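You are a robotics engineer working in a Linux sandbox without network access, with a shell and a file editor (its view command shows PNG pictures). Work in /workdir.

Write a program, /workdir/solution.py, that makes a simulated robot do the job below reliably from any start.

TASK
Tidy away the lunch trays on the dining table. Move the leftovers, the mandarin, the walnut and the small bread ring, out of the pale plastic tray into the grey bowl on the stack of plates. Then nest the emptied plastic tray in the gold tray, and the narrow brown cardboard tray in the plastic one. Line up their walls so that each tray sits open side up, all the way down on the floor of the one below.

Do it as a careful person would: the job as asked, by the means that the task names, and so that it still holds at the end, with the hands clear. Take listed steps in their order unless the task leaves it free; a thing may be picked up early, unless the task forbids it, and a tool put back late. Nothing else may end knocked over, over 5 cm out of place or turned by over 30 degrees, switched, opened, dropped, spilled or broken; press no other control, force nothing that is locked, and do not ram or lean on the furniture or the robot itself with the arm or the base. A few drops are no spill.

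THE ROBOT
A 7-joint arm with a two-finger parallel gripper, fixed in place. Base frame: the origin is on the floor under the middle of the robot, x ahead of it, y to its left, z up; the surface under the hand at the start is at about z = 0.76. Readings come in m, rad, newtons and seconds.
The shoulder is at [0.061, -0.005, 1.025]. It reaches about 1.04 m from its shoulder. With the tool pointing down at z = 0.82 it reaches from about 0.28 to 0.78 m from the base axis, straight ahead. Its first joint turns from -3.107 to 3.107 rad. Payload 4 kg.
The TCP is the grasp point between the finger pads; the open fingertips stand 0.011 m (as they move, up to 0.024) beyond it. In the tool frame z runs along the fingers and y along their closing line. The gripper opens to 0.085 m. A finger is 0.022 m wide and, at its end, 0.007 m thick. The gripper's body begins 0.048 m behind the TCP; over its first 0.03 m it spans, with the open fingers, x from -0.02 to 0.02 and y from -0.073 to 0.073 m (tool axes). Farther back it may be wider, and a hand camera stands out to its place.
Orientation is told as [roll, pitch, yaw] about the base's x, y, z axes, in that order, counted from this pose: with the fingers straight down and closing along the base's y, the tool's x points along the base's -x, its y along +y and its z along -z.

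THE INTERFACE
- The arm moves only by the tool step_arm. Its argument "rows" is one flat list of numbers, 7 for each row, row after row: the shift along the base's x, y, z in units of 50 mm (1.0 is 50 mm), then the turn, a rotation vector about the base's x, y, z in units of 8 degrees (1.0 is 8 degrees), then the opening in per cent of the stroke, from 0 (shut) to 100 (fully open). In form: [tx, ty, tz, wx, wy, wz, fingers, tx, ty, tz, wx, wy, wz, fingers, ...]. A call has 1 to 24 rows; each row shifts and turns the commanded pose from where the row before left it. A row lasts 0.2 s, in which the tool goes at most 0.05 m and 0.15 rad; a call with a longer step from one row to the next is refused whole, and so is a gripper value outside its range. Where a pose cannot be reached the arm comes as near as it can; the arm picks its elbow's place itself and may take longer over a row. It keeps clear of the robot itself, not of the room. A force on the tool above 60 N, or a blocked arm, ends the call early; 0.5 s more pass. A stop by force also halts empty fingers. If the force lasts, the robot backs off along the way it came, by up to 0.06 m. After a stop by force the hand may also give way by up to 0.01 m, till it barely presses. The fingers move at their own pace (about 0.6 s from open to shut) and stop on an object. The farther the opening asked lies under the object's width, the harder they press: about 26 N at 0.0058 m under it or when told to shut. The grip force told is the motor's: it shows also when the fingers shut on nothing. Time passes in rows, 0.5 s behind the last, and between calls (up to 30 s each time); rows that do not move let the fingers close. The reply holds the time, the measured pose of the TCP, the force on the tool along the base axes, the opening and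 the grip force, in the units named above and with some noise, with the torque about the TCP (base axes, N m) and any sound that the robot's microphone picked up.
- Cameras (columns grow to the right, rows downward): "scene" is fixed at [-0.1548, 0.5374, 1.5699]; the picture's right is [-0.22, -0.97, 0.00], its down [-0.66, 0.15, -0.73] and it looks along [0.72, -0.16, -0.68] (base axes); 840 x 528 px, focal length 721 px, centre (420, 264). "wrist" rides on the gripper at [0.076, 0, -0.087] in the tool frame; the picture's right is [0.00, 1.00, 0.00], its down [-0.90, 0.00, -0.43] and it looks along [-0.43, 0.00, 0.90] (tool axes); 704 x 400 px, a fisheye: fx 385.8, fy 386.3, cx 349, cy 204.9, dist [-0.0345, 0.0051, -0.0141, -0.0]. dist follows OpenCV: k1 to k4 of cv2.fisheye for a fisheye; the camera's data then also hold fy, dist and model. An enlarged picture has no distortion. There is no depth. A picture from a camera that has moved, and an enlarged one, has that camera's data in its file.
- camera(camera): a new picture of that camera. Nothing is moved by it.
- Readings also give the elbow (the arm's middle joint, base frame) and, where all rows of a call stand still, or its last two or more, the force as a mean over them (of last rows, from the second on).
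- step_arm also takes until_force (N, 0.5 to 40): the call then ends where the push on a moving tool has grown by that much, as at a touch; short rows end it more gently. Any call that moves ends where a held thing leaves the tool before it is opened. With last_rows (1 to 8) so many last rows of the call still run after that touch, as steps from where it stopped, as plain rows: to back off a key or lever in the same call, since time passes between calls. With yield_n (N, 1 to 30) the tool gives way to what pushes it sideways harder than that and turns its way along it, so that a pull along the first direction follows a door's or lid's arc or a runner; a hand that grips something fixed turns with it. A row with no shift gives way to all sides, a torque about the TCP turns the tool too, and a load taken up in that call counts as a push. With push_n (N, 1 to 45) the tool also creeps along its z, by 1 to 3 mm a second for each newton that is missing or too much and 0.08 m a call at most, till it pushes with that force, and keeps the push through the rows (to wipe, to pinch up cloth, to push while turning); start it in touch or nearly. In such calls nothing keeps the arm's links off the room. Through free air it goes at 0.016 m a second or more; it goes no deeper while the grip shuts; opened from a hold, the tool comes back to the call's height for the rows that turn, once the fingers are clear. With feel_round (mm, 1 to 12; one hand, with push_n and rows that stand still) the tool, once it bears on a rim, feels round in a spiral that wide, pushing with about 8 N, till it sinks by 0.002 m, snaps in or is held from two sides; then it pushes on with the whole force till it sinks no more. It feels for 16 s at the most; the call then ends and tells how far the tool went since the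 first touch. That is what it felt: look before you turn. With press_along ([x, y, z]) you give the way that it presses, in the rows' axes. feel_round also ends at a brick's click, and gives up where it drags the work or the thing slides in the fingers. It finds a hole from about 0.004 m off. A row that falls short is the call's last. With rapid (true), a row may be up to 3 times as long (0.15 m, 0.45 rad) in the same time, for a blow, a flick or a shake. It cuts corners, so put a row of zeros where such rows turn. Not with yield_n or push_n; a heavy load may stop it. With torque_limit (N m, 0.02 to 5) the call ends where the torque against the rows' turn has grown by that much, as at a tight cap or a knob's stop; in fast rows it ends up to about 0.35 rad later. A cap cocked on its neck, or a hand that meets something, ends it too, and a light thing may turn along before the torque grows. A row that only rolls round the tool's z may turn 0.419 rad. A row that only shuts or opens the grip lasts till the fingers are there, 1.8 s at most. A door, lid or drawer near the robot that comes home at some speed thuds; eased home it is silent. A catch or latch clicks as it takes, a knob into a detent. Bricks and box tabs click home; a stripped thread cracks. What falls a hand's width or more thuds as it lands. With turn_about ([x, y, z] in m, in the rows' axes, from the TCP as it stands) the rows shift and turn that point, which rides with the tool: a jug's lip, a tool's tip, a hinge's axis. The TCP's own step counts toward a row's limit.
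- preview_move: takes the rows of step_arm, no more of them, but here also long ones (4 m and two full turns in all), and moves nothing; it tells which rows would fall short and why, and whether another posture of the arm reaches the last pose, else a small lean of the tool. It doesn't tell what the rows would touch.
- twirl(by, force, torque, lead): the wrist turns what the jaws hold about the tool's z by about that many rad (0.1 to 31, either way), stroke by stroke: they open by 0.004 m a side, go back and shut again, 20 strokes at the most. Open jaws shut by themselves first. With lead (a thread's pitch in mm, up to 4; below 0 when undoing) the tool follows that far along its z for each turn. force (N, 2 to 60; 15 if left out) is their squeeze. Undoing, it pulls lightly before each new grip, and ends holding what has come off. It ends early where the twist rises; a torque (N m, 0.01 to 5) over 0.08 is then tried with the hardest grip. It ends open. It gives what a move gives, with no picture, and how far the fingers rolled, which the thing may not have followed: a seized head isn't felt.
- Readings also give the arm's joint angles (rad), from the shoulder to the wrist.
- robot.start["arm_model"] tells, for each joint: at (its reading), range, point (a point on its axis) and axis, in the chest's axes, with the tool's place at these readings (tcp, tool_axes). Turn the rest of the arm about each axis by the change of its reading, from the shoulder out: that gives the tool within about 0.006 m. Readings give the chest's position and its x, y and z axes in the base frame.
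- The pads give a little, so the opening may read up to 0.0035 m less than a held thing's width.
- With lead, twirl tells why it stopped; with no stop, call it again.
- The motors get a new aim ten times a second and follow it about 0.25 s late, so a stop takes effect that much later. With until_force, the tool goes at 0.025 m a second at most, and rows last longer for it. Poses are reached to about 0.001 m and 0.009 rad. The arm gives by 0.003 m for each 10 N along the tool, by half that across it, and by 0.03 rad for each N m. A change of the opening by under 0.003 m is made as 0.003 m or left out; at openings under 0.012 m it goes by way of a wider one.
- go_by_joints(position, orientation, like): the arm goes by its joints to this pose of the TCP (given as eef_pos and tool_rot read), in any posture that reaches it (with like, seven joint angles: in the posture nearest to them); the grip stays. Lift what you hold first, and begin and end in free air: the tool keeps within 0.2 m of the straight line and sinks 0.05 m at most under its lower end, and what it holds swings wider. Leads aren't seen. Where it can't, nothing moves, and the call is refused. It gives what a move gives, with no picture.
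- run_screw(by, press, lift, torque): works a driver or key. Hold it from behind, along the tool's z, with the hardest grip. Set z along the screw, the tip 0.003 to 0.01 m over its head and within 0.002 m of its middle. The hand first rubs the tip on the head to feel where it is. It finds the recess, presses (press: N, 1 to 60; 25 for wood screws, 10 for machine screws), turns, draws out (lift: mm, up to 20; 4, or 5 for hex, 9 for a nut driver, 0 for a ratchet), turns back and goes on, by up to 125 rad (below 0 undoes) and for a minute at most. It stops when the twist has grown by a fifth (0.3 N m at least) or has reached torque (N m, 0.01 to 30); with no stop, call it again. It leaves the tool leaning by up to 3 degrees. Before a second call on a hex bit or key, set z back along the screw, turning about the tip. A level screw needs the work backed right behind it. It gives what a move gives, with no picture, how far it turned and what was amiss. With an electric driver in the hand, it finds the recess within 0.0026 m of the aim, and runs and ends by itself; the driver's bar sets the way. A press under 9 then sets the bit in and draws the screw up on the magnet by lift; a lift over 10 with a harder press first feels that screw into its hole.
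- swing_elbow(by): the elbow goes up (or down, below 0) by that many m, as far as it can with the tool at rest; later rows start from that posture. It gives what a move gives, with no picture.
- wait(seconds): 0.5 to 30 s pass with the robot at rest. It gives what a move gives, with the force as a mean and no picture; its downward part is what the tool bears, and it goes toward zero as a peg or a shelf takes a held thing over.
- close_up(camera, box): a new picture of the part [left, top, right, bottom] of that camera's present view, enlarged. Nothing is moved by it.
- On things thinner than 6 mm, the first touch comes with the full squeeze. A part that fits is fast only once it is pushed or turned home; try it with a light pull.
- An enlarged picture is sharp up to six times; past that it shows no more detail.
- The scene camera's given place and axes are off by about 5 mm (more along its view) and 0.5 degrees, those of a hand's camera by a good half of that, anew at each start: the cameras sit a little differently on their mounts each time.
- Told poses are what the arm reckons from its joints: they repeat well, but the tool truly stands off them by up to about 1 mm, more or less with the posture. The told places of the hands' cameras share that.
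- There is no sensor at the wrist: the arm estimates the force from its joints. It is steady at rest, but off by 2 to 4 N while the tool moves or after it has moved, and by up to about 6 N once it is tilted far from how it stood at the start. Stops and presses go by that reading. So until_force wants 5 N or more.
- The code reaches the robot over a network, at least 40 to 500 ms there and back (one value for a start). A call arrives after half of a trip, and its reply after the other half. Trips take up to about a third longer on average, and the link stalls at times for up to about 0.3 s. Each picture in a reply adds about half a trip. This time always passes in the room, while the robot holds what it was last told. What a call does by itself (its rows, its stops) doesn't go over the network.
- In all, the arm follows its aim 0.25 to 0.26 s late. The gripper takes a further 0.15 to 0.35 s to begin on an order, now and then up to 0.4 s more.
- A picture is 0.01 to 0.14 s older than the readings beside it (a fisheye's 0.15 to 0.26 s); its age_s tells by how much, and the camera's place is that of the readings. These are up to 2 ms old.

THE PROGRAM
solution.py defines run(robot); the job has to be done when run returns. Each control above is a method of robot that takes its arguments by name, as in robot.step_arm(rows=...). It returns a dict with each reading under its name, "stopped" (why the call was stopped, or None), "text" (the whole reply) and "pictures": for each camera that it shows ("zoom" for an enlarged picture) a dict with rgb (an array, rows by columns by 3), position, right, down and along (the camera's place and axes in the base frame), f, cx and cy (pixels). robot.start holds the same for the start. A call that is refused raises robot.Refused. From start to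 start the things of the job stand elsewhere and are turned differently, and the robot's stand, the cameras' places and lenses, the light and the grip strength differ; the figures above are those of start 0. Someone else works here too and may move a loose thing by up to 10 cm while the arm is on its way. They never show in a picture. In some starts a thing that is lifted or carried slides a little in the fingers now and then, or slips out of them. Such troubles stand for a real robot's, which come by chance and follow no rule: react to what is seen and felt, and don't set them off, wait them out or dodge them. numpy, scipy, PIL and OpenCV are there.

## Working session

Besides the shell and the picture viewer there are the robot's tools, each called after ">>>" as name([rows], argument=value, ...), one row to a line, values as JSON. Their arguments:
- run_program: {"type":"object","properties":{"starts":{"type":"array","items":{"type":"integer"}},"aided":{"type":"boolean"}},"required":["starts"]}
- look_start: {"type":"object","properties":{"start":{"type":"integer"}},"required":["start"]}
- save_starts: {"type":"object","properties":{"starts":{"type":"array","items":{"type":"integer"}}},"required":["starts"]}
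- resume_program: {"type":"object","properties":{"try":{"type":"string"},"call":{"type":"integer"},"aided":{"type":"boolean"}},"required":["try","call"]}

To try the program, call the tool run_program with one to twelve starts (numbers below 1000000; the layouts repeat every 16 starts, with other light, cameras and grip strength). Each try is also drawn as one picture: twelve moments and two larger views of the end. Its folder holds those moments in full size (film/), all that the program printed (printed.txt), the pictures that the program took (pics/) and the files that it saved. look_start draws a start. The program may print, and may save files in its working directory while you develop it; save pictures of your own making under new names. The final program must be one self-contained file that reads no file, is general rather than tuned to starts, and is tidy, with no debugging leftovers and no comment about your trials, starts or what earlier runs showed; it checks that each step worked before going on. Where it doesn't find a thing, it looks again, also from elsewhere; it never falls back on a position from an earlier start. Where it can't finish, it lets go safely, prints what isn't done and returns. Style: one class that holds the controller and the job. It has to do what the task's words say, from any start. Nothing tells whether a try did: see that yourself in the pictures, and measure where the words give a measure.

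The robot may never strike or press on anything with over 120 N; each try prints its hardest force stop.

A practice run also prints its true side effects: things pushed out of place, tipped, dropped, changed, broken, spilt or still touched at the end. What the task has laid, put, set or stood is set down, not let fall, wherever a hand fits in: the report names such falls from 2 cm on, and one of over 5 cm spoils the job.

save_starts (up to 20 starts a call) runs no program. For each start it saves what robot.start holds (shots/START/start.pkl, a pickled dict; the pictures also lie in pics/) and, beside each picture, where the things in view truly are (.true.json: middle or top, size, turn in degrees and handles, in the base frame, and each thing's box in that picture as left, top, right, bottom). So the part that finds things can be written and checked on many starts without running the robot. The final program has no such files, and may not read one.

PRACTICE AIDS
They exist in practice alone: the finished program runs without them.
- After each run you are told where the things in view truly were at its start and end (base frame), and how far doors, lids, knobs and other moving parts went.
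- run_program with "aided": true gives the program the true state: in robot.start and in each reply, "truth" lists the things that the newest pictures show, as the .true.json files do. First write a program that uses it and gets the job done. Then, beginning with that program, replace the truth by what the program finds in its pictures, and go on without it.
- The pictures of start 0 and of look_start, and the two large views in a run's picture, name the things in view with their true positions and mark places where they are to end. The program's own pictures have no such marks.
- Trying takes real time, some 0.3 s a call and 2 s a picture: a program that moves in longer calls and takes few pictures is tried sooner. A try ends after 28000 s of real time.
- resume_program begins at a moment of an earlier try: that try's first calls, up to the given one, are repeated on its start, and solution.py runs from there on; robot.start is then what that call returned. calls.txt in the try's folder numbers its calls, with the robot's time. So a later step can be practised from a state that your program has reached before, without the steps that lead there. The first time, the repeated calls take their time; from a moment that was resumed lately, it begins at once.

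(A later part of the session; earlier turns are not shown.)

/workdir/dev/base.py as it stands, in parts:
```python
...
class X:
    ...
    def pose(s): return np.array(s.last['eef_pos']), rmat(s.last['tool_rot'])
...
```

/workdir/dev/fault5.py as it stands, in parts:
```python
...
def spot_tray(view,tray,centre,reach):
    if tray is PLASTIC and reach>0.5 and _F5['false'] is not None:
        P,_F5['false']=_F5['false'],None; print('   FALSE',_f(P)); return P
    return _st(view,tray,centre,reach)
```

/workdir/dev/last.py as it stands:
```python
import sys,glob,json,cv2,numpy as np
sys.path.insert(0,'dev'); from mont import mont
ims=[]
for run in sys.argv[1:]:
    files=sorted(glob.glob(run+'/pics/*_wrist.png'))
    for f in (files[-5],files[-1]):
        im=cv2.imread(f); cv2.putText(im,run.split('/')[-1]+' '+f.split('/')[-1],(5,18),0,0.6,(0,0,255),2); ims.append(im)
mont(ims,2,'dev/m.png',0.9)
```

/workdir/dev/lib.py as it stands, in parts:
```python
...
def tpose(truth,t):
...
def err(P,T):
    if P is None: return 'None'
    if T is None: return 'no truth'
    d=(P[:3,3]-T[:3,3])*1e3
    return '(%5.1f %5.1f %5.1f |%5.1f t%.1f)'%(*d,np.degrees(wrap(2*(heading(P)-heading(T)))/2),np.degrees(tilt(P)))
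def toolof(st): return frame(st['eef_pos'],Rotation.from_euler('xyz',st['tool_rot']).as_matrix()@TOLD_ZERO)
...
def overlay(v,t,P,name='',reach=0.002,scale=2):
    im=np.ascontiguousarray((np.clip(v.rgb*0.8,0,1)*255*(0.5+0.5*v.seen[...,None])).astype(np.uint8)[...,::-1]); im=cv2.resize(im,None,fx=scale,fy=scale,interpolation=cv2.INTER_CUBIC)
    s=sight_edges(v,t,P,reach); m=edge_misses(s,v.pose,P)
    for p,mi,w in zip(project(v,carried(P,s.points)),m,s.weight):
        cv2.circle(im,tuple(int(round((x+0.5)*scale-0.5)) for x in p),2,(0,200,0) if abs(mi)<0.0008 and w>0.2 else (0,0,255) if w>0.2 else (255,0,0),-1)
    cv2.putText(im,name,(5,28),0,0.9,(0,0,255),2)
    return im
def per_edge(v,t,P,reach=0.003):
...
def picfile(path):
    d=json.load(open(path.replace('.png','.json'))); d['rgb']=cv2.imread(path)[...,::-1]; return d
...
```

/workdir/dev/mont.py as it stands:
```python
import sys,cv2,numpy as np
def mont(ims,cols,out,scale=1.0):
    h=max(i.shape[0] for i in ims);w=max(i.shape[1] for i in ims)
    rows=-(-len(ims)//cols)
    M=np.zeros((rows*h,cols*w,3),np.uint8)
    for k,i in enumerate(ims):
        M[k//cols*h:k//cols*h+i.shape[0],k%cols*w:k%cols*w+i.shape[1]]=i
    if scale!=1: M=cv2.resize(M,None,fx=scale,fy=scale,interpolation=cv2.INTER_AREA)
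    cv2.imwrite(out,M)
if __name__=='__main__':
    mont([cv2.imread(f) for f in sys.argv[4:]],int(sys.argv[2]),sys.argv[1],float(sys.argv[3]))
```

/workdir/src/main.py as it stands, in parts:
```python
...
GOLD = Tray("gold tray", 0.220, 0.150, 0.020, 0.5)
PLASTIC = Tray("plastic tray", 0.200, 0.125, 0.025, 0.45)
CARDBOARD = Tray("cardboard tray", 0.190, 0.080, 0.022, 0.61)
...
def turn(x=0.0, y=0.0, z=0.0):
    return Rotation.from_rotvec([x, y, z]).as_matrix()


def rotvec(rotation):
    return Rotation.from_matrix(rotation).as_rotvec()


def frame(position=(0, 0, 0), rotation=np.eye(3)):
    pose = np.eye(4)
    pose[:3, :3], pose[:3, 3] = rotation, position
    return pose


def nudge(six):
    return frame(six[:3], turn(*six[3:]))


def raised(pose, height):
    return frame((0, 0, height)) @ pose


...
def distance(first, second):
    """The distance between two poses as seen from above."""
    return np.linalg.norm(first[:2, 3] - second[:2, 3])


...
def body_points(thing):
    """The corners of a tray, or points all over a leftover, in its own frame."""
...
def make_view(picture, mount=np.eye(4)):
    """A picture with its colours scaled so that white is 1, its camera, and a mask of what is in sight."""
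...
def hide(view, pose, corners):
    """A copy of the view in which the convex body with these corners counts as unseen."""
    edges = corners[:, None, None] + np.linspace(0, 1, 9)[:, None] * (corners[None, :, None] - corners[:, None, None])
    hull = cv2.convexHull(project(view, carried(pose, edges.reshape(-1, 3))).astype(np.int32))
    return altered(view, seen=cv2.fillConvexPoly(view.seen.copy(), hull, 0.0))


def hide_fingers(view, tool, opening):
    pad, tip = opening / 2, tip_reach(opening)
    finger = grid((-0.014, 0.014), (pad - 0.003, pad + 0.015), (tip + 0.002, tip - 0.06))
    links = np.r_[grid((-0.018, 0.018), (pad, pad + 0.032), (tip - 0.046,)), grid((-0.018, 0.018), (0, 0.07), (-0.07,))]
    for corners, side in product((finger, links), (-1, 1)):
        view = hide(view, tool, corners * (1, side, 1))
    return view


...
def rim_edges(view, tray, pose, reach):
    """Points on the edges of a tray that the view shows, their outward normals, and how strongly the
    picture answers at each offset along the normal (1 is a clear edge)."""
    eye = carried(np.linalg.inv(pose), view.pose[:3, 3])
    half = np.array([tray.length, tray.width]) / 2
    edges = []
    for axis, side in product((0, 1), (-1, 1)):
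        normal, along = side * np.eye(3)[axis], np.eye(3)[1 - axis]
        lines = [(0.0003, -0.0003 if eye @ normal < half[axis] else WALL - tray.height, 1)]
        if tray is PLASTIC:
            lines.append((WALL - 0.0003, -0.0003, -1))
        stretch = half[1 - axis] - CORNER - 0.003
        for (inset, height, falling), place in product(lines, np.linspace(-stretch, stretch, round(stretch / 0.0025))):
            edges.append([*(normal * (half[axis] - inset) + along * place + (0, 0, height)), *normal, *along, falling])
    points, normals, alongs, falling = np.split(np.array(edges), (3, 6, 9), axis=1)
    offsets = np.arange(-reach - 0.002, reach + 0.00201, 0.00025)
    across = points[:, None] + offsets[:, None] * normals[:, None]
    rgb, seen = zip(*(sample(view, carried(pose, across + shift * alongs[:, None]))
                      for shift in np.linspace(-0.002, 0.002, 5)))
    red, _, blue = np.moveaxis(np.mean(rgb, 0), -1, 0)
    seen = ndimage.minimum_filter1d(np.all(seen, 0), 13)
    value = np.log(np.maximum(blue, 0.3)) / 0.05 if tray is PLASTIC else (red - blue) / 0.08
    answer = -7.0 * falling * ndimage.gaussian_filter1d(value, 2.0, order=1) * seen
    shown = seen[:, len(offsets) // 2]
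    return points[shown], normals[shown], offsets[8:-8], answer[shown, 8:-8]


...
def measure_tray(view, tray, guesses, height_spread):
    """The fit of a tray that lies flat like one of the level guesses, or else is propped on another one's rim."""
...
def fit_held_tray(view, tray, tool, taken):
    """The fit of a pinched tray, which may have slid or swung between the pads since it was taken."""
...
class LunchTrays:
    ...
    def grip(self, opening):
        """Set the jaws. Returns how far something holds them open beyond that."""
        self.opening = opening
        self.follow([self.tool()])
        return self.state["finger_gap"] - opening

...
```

```bash
cd /workdir && cat > dev/sheet.py <<'EOF'
import sys,glob,cv2
sys.path.insert(0,'dev'); from mont import mont
run,a,b,cols,scale=sys.argv[1],int(sys.argv[2]),int(sys.argv[3]),int(sys.argv[4]),float(sys.argv[5])
ims=[]
for f in sorted(glob.glob(run+'/pics/*.png'))[a:b]:
    im=cv2.resize(cv2.imread(f),(704,400)); cv2.putText(im,f.split('/')[-1][:-4],(5,34),0,1.2,(0,0,255),3); ims.append(im)
mont(ims,cols,'dev/m.png',scale)
EOF
ls runs/032_start3007/pics/*.png | wc -l; python3 dev/last.py runs/032_start3004; cp dev/m.png dev/m1.png; python3 dev/sheet.py runs/032_start3007 18 48 5 0.5
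```

```text
53
```

View /workdir/dev/m1.png

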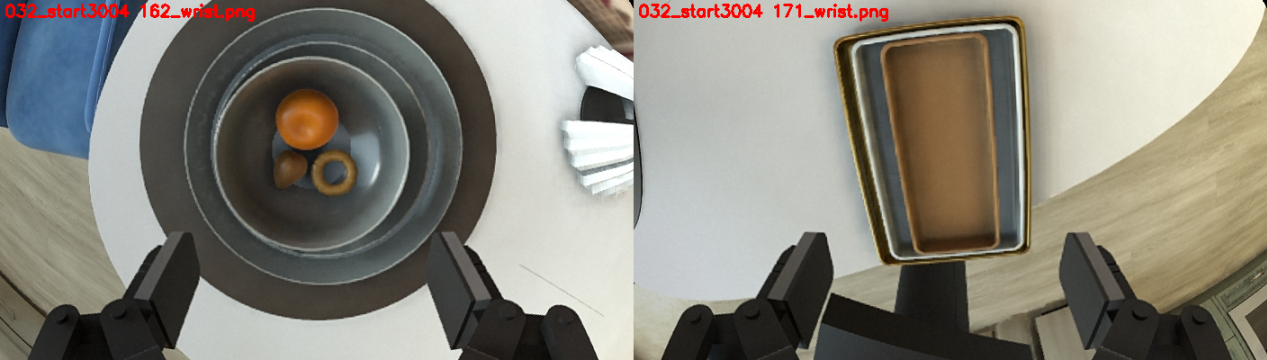

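View /workdir/dev/m.png

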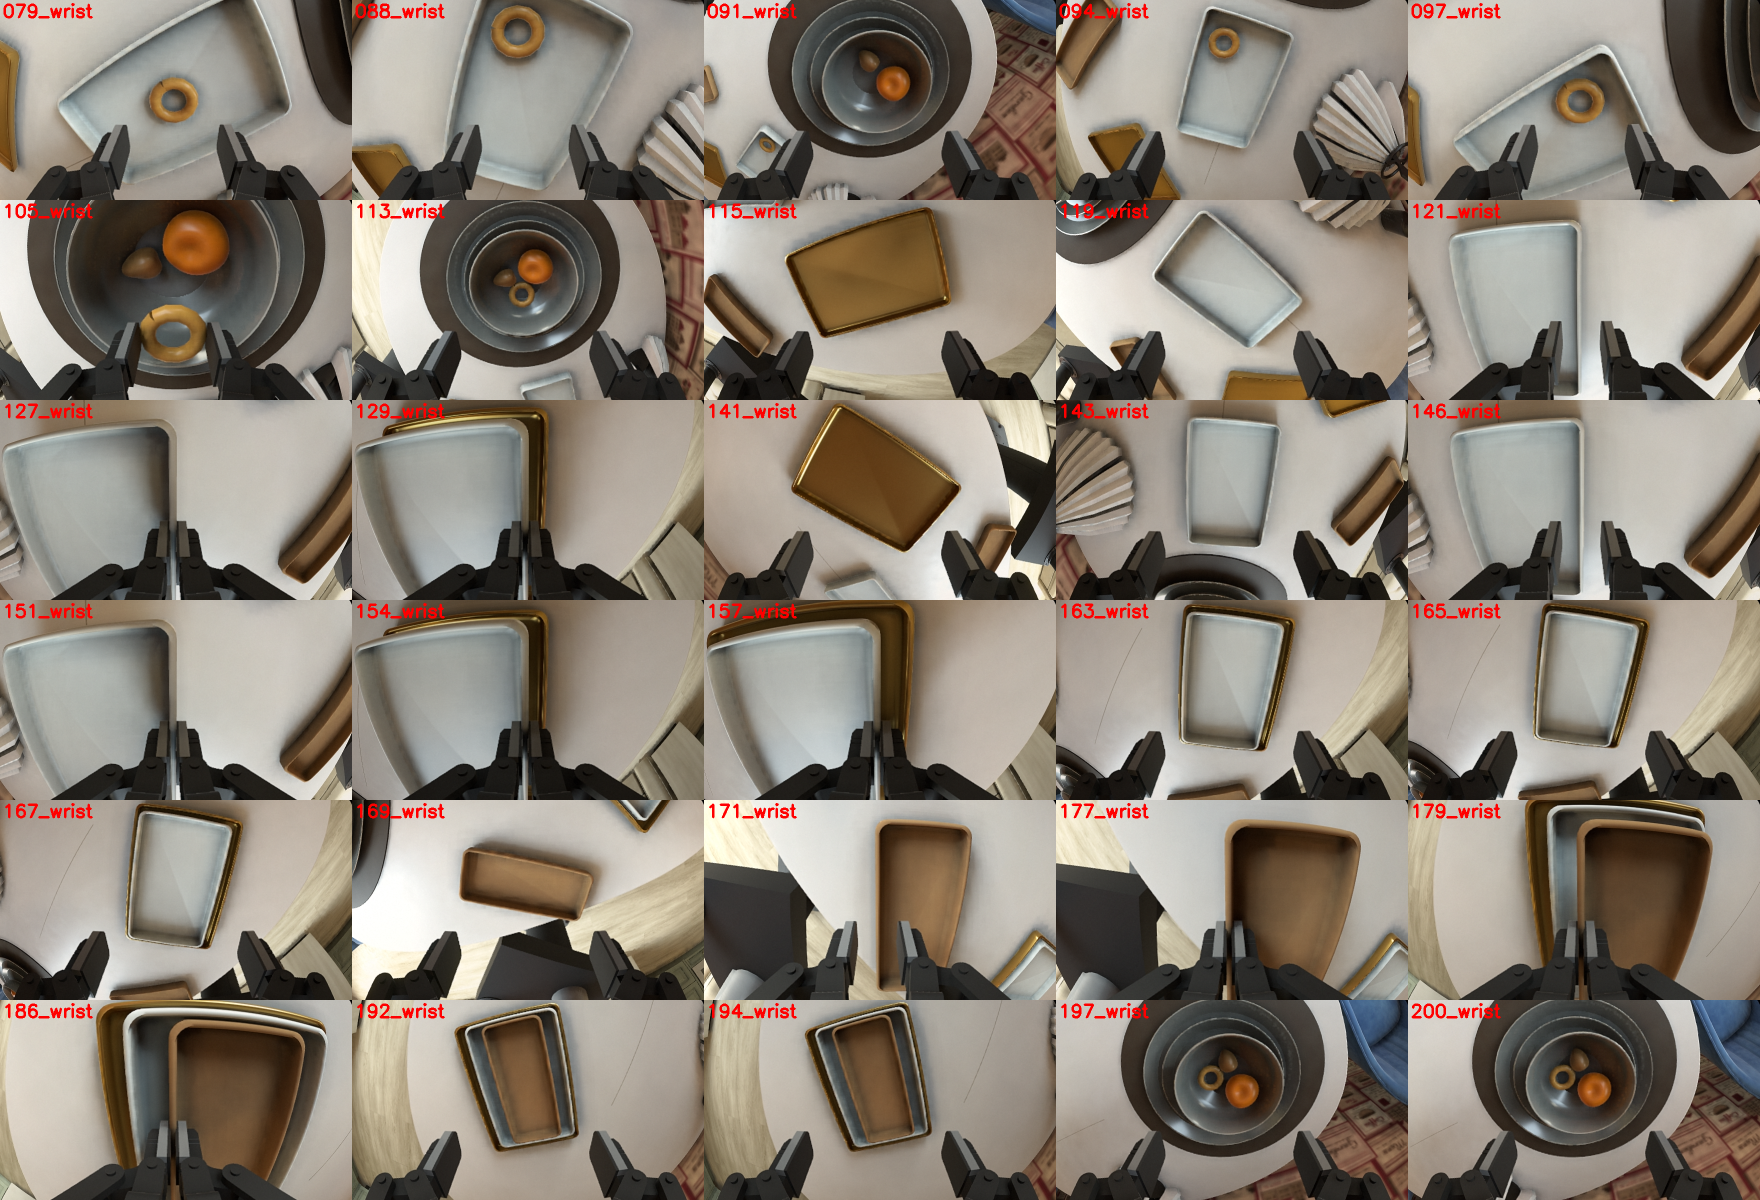

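```bash
cd /workdir && cat > dev/wrap2.py <<'EOF'


_ft=fit_tray
def fit_tray(views,tray,guess,spread,*a,**k):
    f=_ft(views,tray,guess,spread,*a,**k)
    if spread==(0.005, 0.005, 0.001, 0, 0, 0.03): print('     CONFIRMFIT',tray.name,'support %.2f count %d'%(f.support,f.count),f.sound,'moved %.1f'%(distance(f.pose,guess)*1e3))
    return f
EOF
cat src/main.py dev/wrap.py dev/wrap2.py > solution.py
```

```text
(no output)
```

>>> run_program(starts=[3007,3002], aided=true)

```text
start 3007: the program ran to its end; ended at 234 s after 139 calls; force stops 0; side effects: none; picture: runs/033_start3007/film.png
truly, at the start (base frame, m): mandarin middle [0.474, 0.476, 0.785], turned -135.0 degrees; laid bowl top [0.267, 0.678, 0.778], turned -135.0 degrees; walnut middle [0.527, 0.358, 0.777], turned -135.0 degrees; hard bread ring middle [0.502, 0.417, 0.769], turned -135.0 degrees; fridge egg tray middle [0.502, 0.417, 0.772], turned -135.0 degrees; key tray top [0.579, 0.138, 0.764], turned 166.0 degrees; egg tray middle [0.303, 0.225, 0.771], turned -79.0 degrees; fridge egg tray top [0.502, 0.417, 0.764], turned -135.0 degrees
truly, at the end (base frame, m): mandarin middle [0.275, 0.703, 0.799], turned 35.0 degrees; laid bowl top [0.267, 0.678, 0.778], turned -135.0 degrees; walnut middle [0.24, 0.661, 0.791], turned -124.0 degrees; hard bread ring middle [0.279, 0.653, 0.787], turned -93.0 degrees; fridge egg tray middle [0.575, 0.141, 0.777], turned -103.0 degrees; key tray top [0.579, 0.137, 0.764], turned 166.0 degrees; egg tray middle [0.576, 0.143, 0.779], turned -13.0 degrees; fridge egg tray top [0.575, 0.141, 0.768], turned -103.0 degrees; key tray middle [0.579, 0.137, 0.77], turned 166.0 degrees; pleated napkin middle [0.635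, 0.56, 0.829], turned -127.0 degrees; pleated napkin middle [0.682, 0.548, 0.829], turned -82.0 degrees

start 3002: the program ran to its end; ended at 257 s after 137 calls; force stops 0; side effects: none; picture: runs/033_start3002/film.png
truly, at the start (base frame, m): mandarin middle [0.621, -0.049, 0.785], turned 180.0 degrees; laid bowl top [0.618, 0.241, 0.778], turned 180.0 degrees; walnut middle [0.576, -0.169, 0.777], turned 180.0 degrees; hard bread ring middle [0.6, -0.11, 0.769], turned 180.0 degrees; fridge egg tray middle [0.6, -0.11, 0.772], turned 180.0 degrees; key tray top [0.588, -0.357, 0.764], turned 5.0 degrees; egg tray middle [0.341, -0.141, 0.771], turned 17.0 degrees; fridge egg tray top [0.6, -0.11, 0.764], turned 180.0 degrees; key tray middle [0.588, -0.357, 0.77], turned 5.0 degrees
truly, at the end (base frame, m): mandarin middle [0.639, 0.252, 0.799], turned 169.0 degrees; laid bowl top [0.618, 0.241, 0.778], turned 180.0 degrees; walnut middle [0.587, 0.252, 0.791], turned -179.0 degrees; hard bread ring middle [0.606, 0.21, 0.788], turned -148.0 degrees; fridge egg tray middle [0.588, -0.36, 0.776], turned 94.0 degrees; key tray top [0.588, -0.357, 0.764], turned 5.0 degrees; egg tray middle [0.589, -0.362, 0.779], turned 4.0 degrees; fridge egg tray top [0.588, -0.36, 0.768], turned 94.0 degrees; key tray middle [0.588, -0.357, 0.77], turned 5.0 degrees; pleated napkin middle [0.82, -0.145, 0.829], turned -127.0 degrees; pleated napkin middle [0.795, -0.104, 0.829], turned -172.0 degrees; reed diffuser middle [0.9, -0.241, 0.885], turned 180.0 degrees; pleated napkin middle [0.866, -0.157, 0.829], turned -82.0 degrees; pleated napkin middle [0.808, -0.058, 0.829], turned 143.0 degrees; napkin stand middle [0.857, -0.095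, 0.857], turned -172.0 degrees; pleated napkin middle [0.906, -0.132, 0.829], turned -37.0 degrees
```

```bash
cd /workdir && cp src/main.py solution.py; grep -h CONFIRMFIT runs/033_*/printed.txt; cat > dev/t_conf.py <<'EOF'
exec(open('dev/lib.py').read())
import glob
L=pickle.load(open('runs/033_start3007/log.pkl','rb'))
st=[s for n,s,r in L if n=='look' and s['held']=='plastic tray']
mount,in_hand=st[1]['mount'],st[1]['in_hand']
# exact told camera-in-tool from the log
n,s,r=[l for l in L if l[0]=='look'][5]; CAM=np.linalg.inv(toolof(s))@make_view(r['pictures']['wrist']).pose
def V(n,gap):
    d=picfile(f'runs/032_start3007/pics/{n}_wrist.png'); tool=make_view(d).pose@np.linalg.inv(CAM)
    return hide_fingers(make_view(d,mount),tool,gap),tool
Q=frame((0.579,0.138,0.78),turn(z=np.radians(166)))
ims=[]
for a,b in(('115','129'),('141','154')):
    v,_=V(a,0.085); f=measure_tray(v,GOLD,[Q],0.001); print(a,err(f.pose,Q),f.support,f.count); ims.append(overlay(v,GOLD,f.pose,a,0.0025,1))
    v,tool=V(b,0.003); h=fit_held_tray(v,PLASTIC,tool,in_hand); v=hide(v,h.pose,body_points(PLASTIC)*1.01)
    g=fit_tray([v],GOLD,f.pose,(0.005,0.005,0.001,0,0,0.03)); print(b,err(g.pose,Q),g.support,g.count,g.sound,h.support); ims.append(overlay(v,GOLD,g.pose,b,0.0025,1))
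    for e in per_edge(v,GOLD,g.pose): print('    ',e)
mont(ims,2,'dev/m.png',1.2)
EOF
python3 dev/t_conf.py
```

```text
     CONFIRMFIT plastic tray support 0.91 count 161 True moved 0.7
     CONFIRMFIT gold tray support 1.00 count 39 True moved 1.1
     CONFIRMFIT cardboard tray support 1.00 count 69 True moved 0.6
     CONFIRMFIT plastic tray support 0.93 count 66 True moved 0.7
     CONFIRMFIT plastic tray support 0.84 count 141 True moved 0.3
     CONFIRMFIT gold tray support 1.00 count 40 True moved 4.5
     CONFIRMFIT cardboard tray support 0.85 count 67 True moved 1.1
     CONFIRMFIT plastic tray support 0.92 count 64 True moved 0.9
115 ( -0.5   0.9  -0.3 |  0.3 t0.0) 1.0 126
129 ( -0.6   0.0  -0.3 |  0.3 t0.0) 1.0 39 True 0.7413793103448276
     (array([-1. , -0. ,  0.3, -0.3]), np.int64(25), np.int64(25), np.float64(0.0), np.float64(8.527784864785346e-15), np.float64(0.0555166552982882))
     (array([ 0. ,  1. ,  0.3, -0.3]), np.int64(14), np.int64(14), np.float64(-4.163336342344337e-14), np.float64(6.867723879941299e-15), np.float64(0.11265176388111925))
141 (  0.7   0.6  -0.2 |  0.2 t0.0) 0.98 127
154 ( -1.2   0.7  -0.2 |  0.3 t0.0) 1.0 39 True 0.65
     (array([-1. , -0. ,  0.3, -0.3]), np.int64(25), np.int64(25), np.float64(-2.7755575615628914e-14), np.float64(0.04898979485566168), np.float64(0.04239437284552155))
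     (array([ 0. ,  1. ,  0.3, -0.3]), np.int64(14), np.int64(14), np.float64(-1.3877787807814457e-14), np.float64(0.0), np.float64(0.10811714668049544))
```

View /workdir/dev/m.png

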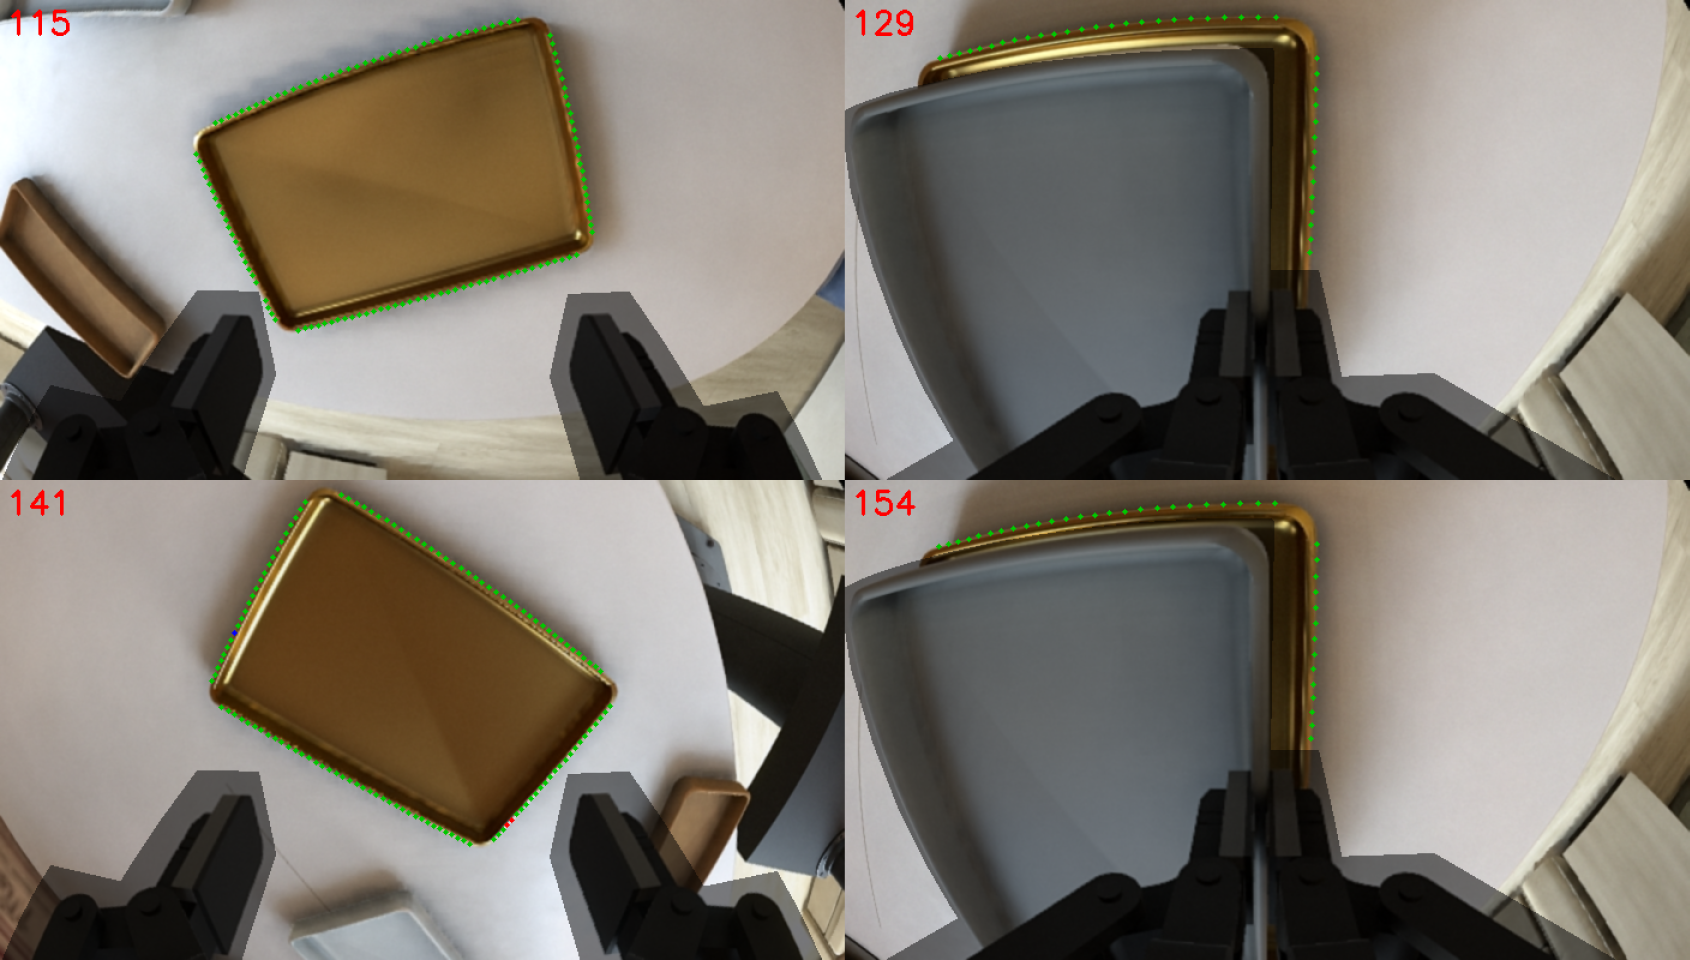

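```bash
cd /workdir && grep -h "confirm gold\|measure gold" runs/033_start3002/printed.txt | cut -c1-110; cat > dev/gold_set.py <<'EOF'
exec(open('dev/lib.py').read())
import glob
out=[]
for path in sorted(glob.glob('runs/*/log.pkl')):
    try: L=pickle.load(open(path,'rb'))
    except Exception as e: continue
    for i,(n,st,rep) in enumerate(L):
        if n!='look' or 'places' not in st or 'gold tray' not in st['places'] and st.get('held'): continue
        tr=rep.get('truth') or []
        if isinstance(tr,dict): tr=[o for v in tr.values() for o in v]
        Q=tpose(tr,GOLD)
        if Q is None or np.allclose(st['mount'],np.eye(4)): continue
        tool=toolof(st)
        if distance(tool,Q)>(0.09 if st['held'] else 0.06): continue
        if st['held']=='plastic tray':
            if not 0.815<(tool@st['in_hand'])[2,3]<0.845: continue
        elif st['held'] or tool[2,3]<0.9 or tool[2,3]>1.0: continue
        out.append((path.split('/')[1],i,{k:st[k] for k in('eef_pos','tool_rot','finger_gap','mount','held','in_hand')},rep['pictures']['wrist'],Q))
pickle.dump(out,open('/tmp/gold.pkl','wb')); print(len(out),sum(o[2]['held'] is not None for o in out))
EOF
python3 dev/gold_set.py
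cat > dev/t_gold.py <<'EOF'
src=open('src/main.py').read()
import sys
old="value = np.log(np.maximum(blue, 0.3)) / 0.05 if tray is PLASTIC else (red - blue) / 0.08"
assert old in src
exec(open('dev/lib.py').read())
D=pickle.load(open('/tmp/gold.pkl','rb'))
views=[]
for run,i,st,pic,Q in D:
    v=hide_fingers(make_view(pic,st['mount']),toolof(st),st['finger_gap'])
    if st['held']: v=hide(v,toolof(st)@st['in_hand'],body_points(PLASTIC)*1.01)
    views.append(v)
for expr in sys.argv[1:]:
    G={}; exec(src.replace(old,"value = "+expr),G)
    for held in (True,False):
        rng=np.random.default_rng(0); E=[];S=[];bad=[]
        for (run,i,st,pic,Q),v in zip(D,views):
            if bool(st['held'])!=held: continue
            for k in range(4 if held else 1):
                g=Q@nudge([*rng.normal(0,0.0012 if held else 0.004,2),0,0,0,rng.normal(0,0.005)])
                f=G['fit_tray']([v],G['GOLD'],g,(0.005,0.005,0.001,0,0,0.03)) if held else G['measure_tray'](v,G['GOLD'],[g],0.001)
                e=np.linalg.norm(f.pose[:3,3]-Q[:3,3])*1e3; E.append(e); S.append(f.support)
                if e>3 or not f.sound: bad.append(f'{run[4:]}/{i}:{e:.1f}{"" if f.sound else "U"}')
        print(expr,'held' if held else 'free',len(E),'err',np.percentile(E,[50,90,100]),'support',np.percentile(S,[0,5,50]),len(bad),bad[:12],flush=True)
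EOF
(OMP_NUM_THREADS=1 python3 dev/t_gold.py "(red - blue) / 0.08" "np.minimum(red - blue, 0.25) / 0.08" > /tmp/g0 & OMP_NUM_THREADS=1 python3 dev/t_gold.py "np.log((red + 0.06) / (blue + 0.06)) / 0.2" "np.minimum(np.log((red + 0.06) / (blue + 0.06)), 0.8) / 0.15" > /tmp/g1; wait); cat /tmp/g0 /tmp/g1
```

```text
   measure gold tray [0.5883 -0.3574 0.7805 h4.6 t0.0] err(0.3 -0.4 0.5 |-0.4)
   confirm gold tray [0.5875 -0.3566 0.7805 h4.7 t0.0] err(-0.5 0.4 0.5 |-0.3)
   measure gold tray [0.5880 -0.3572 0.7804 h4.6 t0.0] err(-0.0 -0.2 0.4 |-0.4)
   measure gold tray [0.5885 -0.3572 0.7805 h4.6 t0.0] err(0.5 -0.2 0.5 |-0.4)
330 33
Still running in the background as job /tmp/bash_jobs.1000/4c643da55472 (pid 6177).
```

```bash
cd /workdir && grep -h "confirm gold\|measure gold" runs/033_start3007/printed.txt | cut -c1-110; cat /tmp/g0 /tmp/g1
```

```text
   measure gold tray [0.5779 0.1413 0.7777 h-13.6 t0.0] err(-1.1 3.3 -2.3 |0.4)
   confirm gold tray [0.5790 0.1369 0.7777 h-13.7 t0.0] err(-0.0 -1.1 -2.3 |0.3)
   measure gold tray [0.5790 0.1382 0.7797 h-13.9 t0.0] err(-0.0 1.2 -0.3 |0.1)
   measure gold tray [0.5785 0.1379 0.7806 h-13.8 t0.0] err(-0.5 0.9 0.6 |0.2)
np.log((red + 0.06) / (blue + 0.06)) / 0.2 held 132 err [1.37 3.21 5.39] support [0.   0.   0.79] 50 ['start4/21:5.4', 'start4/21:5.4', 'start4/21:5.4', 'start4/21:5.4', 'start38/26:1.5U', 'start38/26:3.3U', 'start38/26:1.7U', 'start38/26:1.5U', 'start41/26:0.8U', 'start41/26:0.8U', 'start41/26:1.0U', 'start41/26:0.9U']
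np.log((red + 0.06) / (blue + 0.06)) / 0.2 free 297 err [ 2.02  3.8  29.34] support [0.  0.5 0.9] 49 ['start10/21:4.2', 'start10/41:3.6', 'start10/42:3.1', 'start10/43:3.7', 'start3/17:4.3', 'start4/17:3.8', 'start7/17:4.4', 'start9/17:3.8', 'start9/23:3.2', 'start9/28:3.5', 'start11/17:4.8', 'start13/17:4.5']
np.minimum(np.log((red + 0.06) / (blue + 0.06)), 0.8) / 0.15 held 132 err [1.03 1.68 3.08] support [0.   0.   0.92] 36 ['start38/26:0.8U', 'start38/26:3.0U', 'start38/26:1.0U', 'start38/26:0.7U', 'start41/26:0.6U', 'start41/26:0.6U', 'start41/26:0.9U', 'start41/26:0.8U', 'start41/30:1.5U', 'start41/30:2.1U', 'start41/30:1.0U', 'start41/30:1.0U']
np.minimum(np.log((red + 0.06) / (blue + 0.06)), 0.8) / 0.15 free 297 err [ 1.9   2.79 29.36] support [0.   0.54 1.  ] 19 ['start10/41:3.6', 'start10/42:3.1', 'start10/43:3.7', 'start7/17:3.1', 'start9/28:3.3', 'start21/38:10.5U', 'start12/23:8.7', 'start12/34:13.9', 'start38/24:13.5U', 'start38/49:29.4', 'start41/52:3.1', 'start41/58:3.1']
```

```bash
cat /tmp/g0 | cut -c1-420
```

```text
(no output)
```

```bash
cd /workdir; cat /tmp/bash_jobs.1000/4c643da55472/stderr | tail -5; free -m; sed -i 's/^    for held in (True,False):/    for held in (True,False):/' dev/t_gold.py; python3 - <<'EOF'
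s=open('dev/t_gold.py').read()
s=s.replace('''views=[]
for run,i,st,pic,Q in D:
    v=hide''','''def mk(run,i,st,pic,Q):
    v=hide''').replace("    views.append(v)\n","    return v\n")
s=s.replace('''        for (run,i,st,pic,Q),v in zip(D,views):
            if bool(st['held'])!=held: continue
''','''        for n,(run,i,st,pic,Q) in enumerate(D):
            if bool(st['held'])!=held or (not held and n%2): continue
            v=mk(run,i,st,pic,Q)
''')
open('dev/t_gold.py','w').write(s)
EOF
(OMP_NUM_THREADS=1 python3 dev/t_gold.py "(red - blue) / 0.08" > /tmp/g0 & OMP_NUM_THREADS=1 python3 dev/t_gold.py "np.minimum(red - blue, 0.25) / 0.08" > /tmp/g1; wait); cat /tmp/g0 /tmp/g1 | cut -c1-420
```

```text
               total        used        free      shared  buff/cache   available
Mem:            3984         262        3803          13          86        3722
Swap:              0           0           0
(red - blue) / 0.08 held 132 err [0.9  1.6  2.92] support [0. 0. 1.] 28 ['start38/26:0.6U', 'start38/26:2.9U', 'start38/26:0.8U', 'start38/26:0.5U', 'start41/26:0.6U', 'start41/26:0.6U', 'start41/26:0.8U', 'start41/26:0.7U', 'start41/30:1.4U', 'start41/30:2.1U', 'start41/30:0.9U', 'start41/30:1.0U']
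(red - blue) / 0.08 free 148 err [ 1.12  1.83 15.86] support [0.   0.54 0.98] 2 ['start5/30:15.9', 'start14/32:14.2U']
np.minimum(red - blue, 0.25) / 0.08 held 132 err [1.19 1.93 2.88] support [0. 0. 1.] 28 ['start38/26:0.4U', 'start38/26:2.9U', 'start38/26:0.7U', 'start38/26:0.1U', 'start41/26:0.3U', 'start41/26:0.3U', 'start41/26:0.6U', 'start41/26:0.6U', 'start41/30:1.3U', 'start41/30:2.0U', 'start41/30:0.7U', 'start41/30:0.8U']
np.minimum(red - blue, 0.25) / 0.08 free 148 err [ 1.41  2.08 16.07] support [0.   0.54 0.98] 3 ['start41/23:3.3', 'start5/30:16.1', 'start14/32:8.1U']
```

```bash
cd /workdir; cat > dev/t_gold2.py <<'EOF'
src=open('src/main.py').read()
old="value = np.log(np.maximum(blue, 0.3)) / 0.05 if tray is PLASTIC else (red - blue) / 0.08"
exec(open('dev/t_conf.py').read().split("ims=[]")[0])
D=pickle.load(open('/tmp/gold.pkl','rb')); ims=[]
for run,i,st_,pic,Q_ in D:
    if not st_['held']: continue
    v=hide(hide_fingers(make_view(pic,st_['mount']),toolof(st_),st_['finger_gap']),toolof(st_)@st_['in_hand'],body_points(PLASTIC)*1.01)
    f=fit_tray([v],GOLD,Q_,(0.005,0.005,0.001,0,0,0.03))
    if not f.sound: ims.append(overlay(v,GOLD,f.pose,f'{run} {i}',0.0025,1))
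mont(ims,4,'dev/m.png',0.6)
vs=[]
for b in('129','154'):
    v,tool=V(b,0.003); vs.append(hide(v,fit_held_tray(v,PLASTIC,tool,in_hand).pose,body_points(PLASTIC)*1.01))
far=[V(a,0.085)[0] for a in('115','141')]
for expr in ("(red - blue) / 0.08","np.minimum(red - blue, 0.25) / 0.08","np.minimum(red - blue, 0.2) / 0.08","np.minimum(red - blue, 0.3) / 0.08"):
    G={}; exec(src.replace(old,"value = "+expr),G); rng=np.random.default_rng(0)
    for v in vs:
        fs=[G['fit_tray']([v],G['GOLD'],Q@nudge([*rng.normal(0,0.002,2),0,0,0,0]),(0.005,0.005,0.001,0,0,0.03)) for k in range(14)]
        print(expr,'near',' '.join('%.0f%s'%(distance(f.pose,Q)*1e3,'' if f.sound else 'U') for f in fs))
    for v in far:
        fs=[G['measure_tray'](v,G['GOLD'],[Q@nudge([*rng.normal(0,0.005,2),0,0,0,0])],0.001) for k in range(8)]
        print(expr,'far ',' '.join('%.0f%s'%(distance(f.pose,Q)*1e3,'' if f.sound else 'U') for f in fs))
EOF
python3 dev/t_gold2.py
```

```text
(red - blue) / 0.08 near 1 1 1 1 1 1 1 1 1 1 1 1 1 1
(red - blue) / 0.08 near 1 1 1 1 1 1 1 1 1 1 1 1 1 1
(red - blue) / 0.08 far  1 1 1 1 1 1 1 1
(red - blue) / 0.08 far  1 1 1 1 1 1 1 1
np.minimum(red - blue, 0.25) / 0.08 near 1 1 1 1 1 1 1 1 1 1 1 1 1 1
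np.minimum(red - blue, 0.25) / 0.08 near 1 1 1 1 1 1 1 1 1 1 1 1 1 1
np.minimum(red - blue, 0.25) / 0.08 far  1 1 1 1 1 1 1 1
np.minimum(red - blue, 0.25) / 0.08 far  1 1 1 1 1 1 1 1
np.minimum(red - blue, 0.2) / 0.08 near 1 1 1 1 1 1 1 1 1 1 1 1 1 1
np.minimum(red - blue, 0.2) / 0.08 near 1 1 1 1 1 1 1 1 1 1 1 1 1 1
np.minimum(red - blue, 0.2) / 0.08 far  1 1 1 1 1 1 1 1
np.minimum(red - blue, 0.2) / 0.08 far  1 1 1 1 1 1 1 1
np.minimum(red - blue, 0.3) / 0.08 near 1 1 1 1 1 1 1 1 1 1 1 1 1 1
np.minimum(red - blue, 0.3) / 0.08 near 1 1 1 1 1 1 1 1 1 1 1 1 1 1
np.minimum(red - blue, 0.3) / 0.08 far  1 1 1 1 1 1 1 1
np.minimum(red - blue, 0.3) / 0.08 far  1 1 1 1 1 1 1 1
```

View /workdir/dev/m.png

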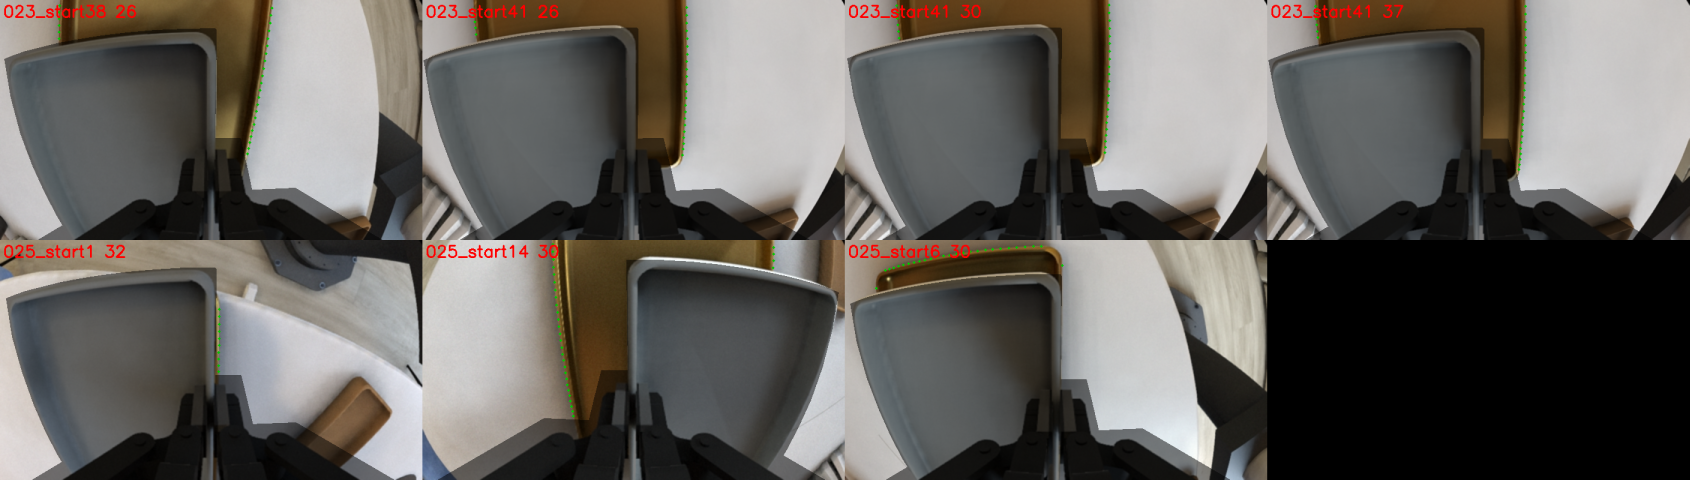

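```bash
cd /workdir; cat > dev/t_held.py <<'EOF'
exec(open('dev/t_conf.py').read().split("ims=[]")[0])
import glob
files=[f[-13:-10] for f in sorted(glob.glob('runs/032_start3007/pics/*_wrist.png'))]
m033=mount; mount=np.eye(4)
views=[V(n,0.085)[0] for n in files[1:4]]
C=frame((0.303,0.225,0.782),turn(z=np.radians(-79)))
fit=fit_tray(views,CARDBOARD,C,(0.02,0.02,0,0,0,0.1),(0.004,0.004,0.004,0.008,0.008,0.008)); mount=fit.mount
print('mount',mount[:3,3]*1e3,rotvec(mount[:3,:3])*1e3,'aided',m033[:3,3]*1e3,rotvec(m033[:3,:3])*1e3)
ims=[]
for g,a,b,held in(('115','119','121',('127','129')),('141','143','146',('151','154','157'))):
    G=measure_tray(V(g,0.085)[0],GOLD,[Q],0.001).pose
    v=V(a,0.085)[0]; P=measure_tray(v,PLASTIC,[spot_tray(v,PLASTIC,(0.502,0.417,0.785),0.14)],0.001).pose
    tool=V(b,0.026)[1]; taken=np.linalg.inv(raised(tool,-0.055))@P
    for n in held:
        v,tool=V(n,0.003); h=fit_held_tray(v,PLASTIC,tool,taken); d=np.linalg.inv(tool@taken)@h.pose
        s=fit_tray([v],PLASTIC,tool@taken,(0.004, 0.0015, 0.002, 0.015, 0.06, 0.008),pivot=np.array([*np.linalg.inv(taken)[:2, 3], -0.007]))
        hv=hide(v,h.pose,body_points(PLASTIC)*1.01); c=fit_tray([hv],GOLD,G,(0.005,0.005,0.001,0,0,0.03))
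        print(n,'slid',d[:3,3]*1e3,np.degrees(rotvec(d[:3,:3])),'support %.2f count %d | steady %.2f %d'%(h.support,h.count,s.support,s.count),'| gold',c.sound,c.count,err(c.pose,Q))
        ims.append(overlay(v,PLASTIC,h.pose,n,0.0025,1))
mont(ims,3,'dev/m.png',0.85)
EOF
python3 dev/t_held.py
```

```text
mount [ 0.1  -0.4   4.33] [-5.74  3.37  3.92] aided [1.41 0.51 3.87] [-0.    1.06 -2.3 ]
127 slid [-0.3   0.43 -1.6 ] [-0.46  0.27 -0.31] support 0.72 count 77 | steady 0.72 77 | gold False 0 ( -1.2   0.3  -0.6 | -0.0 t0.0)
129 slid [-0.42  0.69 -2.45] [ 0.64 -0.54 -0.5 ] support 0.62 count 68 | steady 0.33 55 | gold True 39 ( -0.4   1.0  -0.6 |  0.1 t0.0)
151 slid [-1.7   0.69 -0.33] [-0.11  0.13 -0.11] support 0.78 count 79 | steady 0.78 79 | gold False 0 (  0.7   1.6  -0.2 | -0.2 t0.0)
154 slid [ 0.66  0.17 -1.  ] [-0.15 -1.69  0.3 ] support 0.65 count 70 | steady 0.65 70 | gold True 39 ( -0.9   1.8  -0.2 |  0.0 t0.0)
157 slid [-0.98  1.37 -1.46] [-0.42 -2.07 -0.46] support 0.60 count 70 | steady 0.60 70 | gold True 29 ( -0.1   0.7  -0.2 | -0.1 t0.0)
```

View /workdir/dev/m.png

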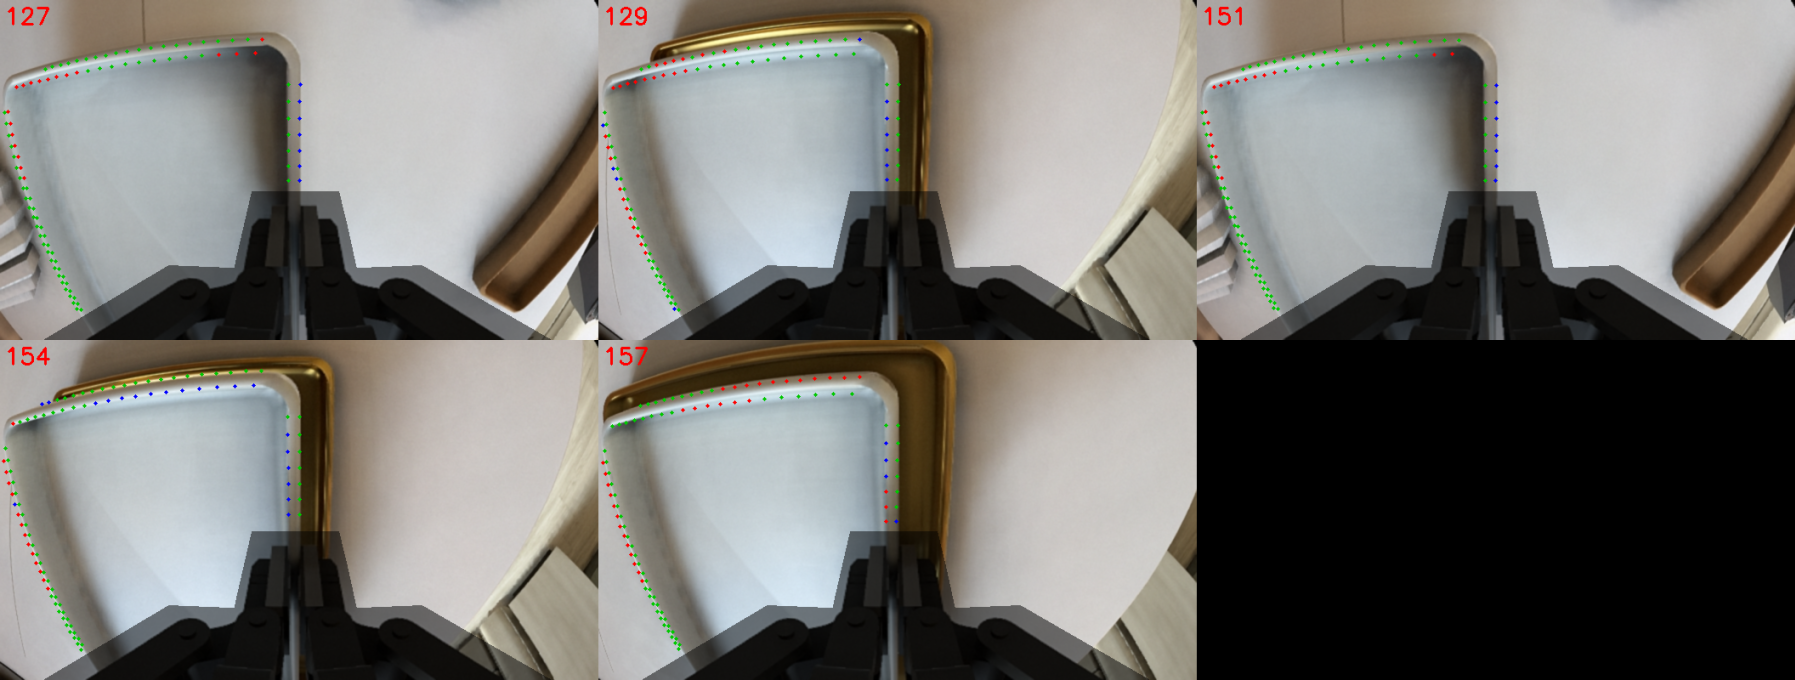

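```bash
cd /workdir && cmp solution.py src/main.py && cmp solution.py runs/032_start3000/solution.py && echo same
```

```text
same
```

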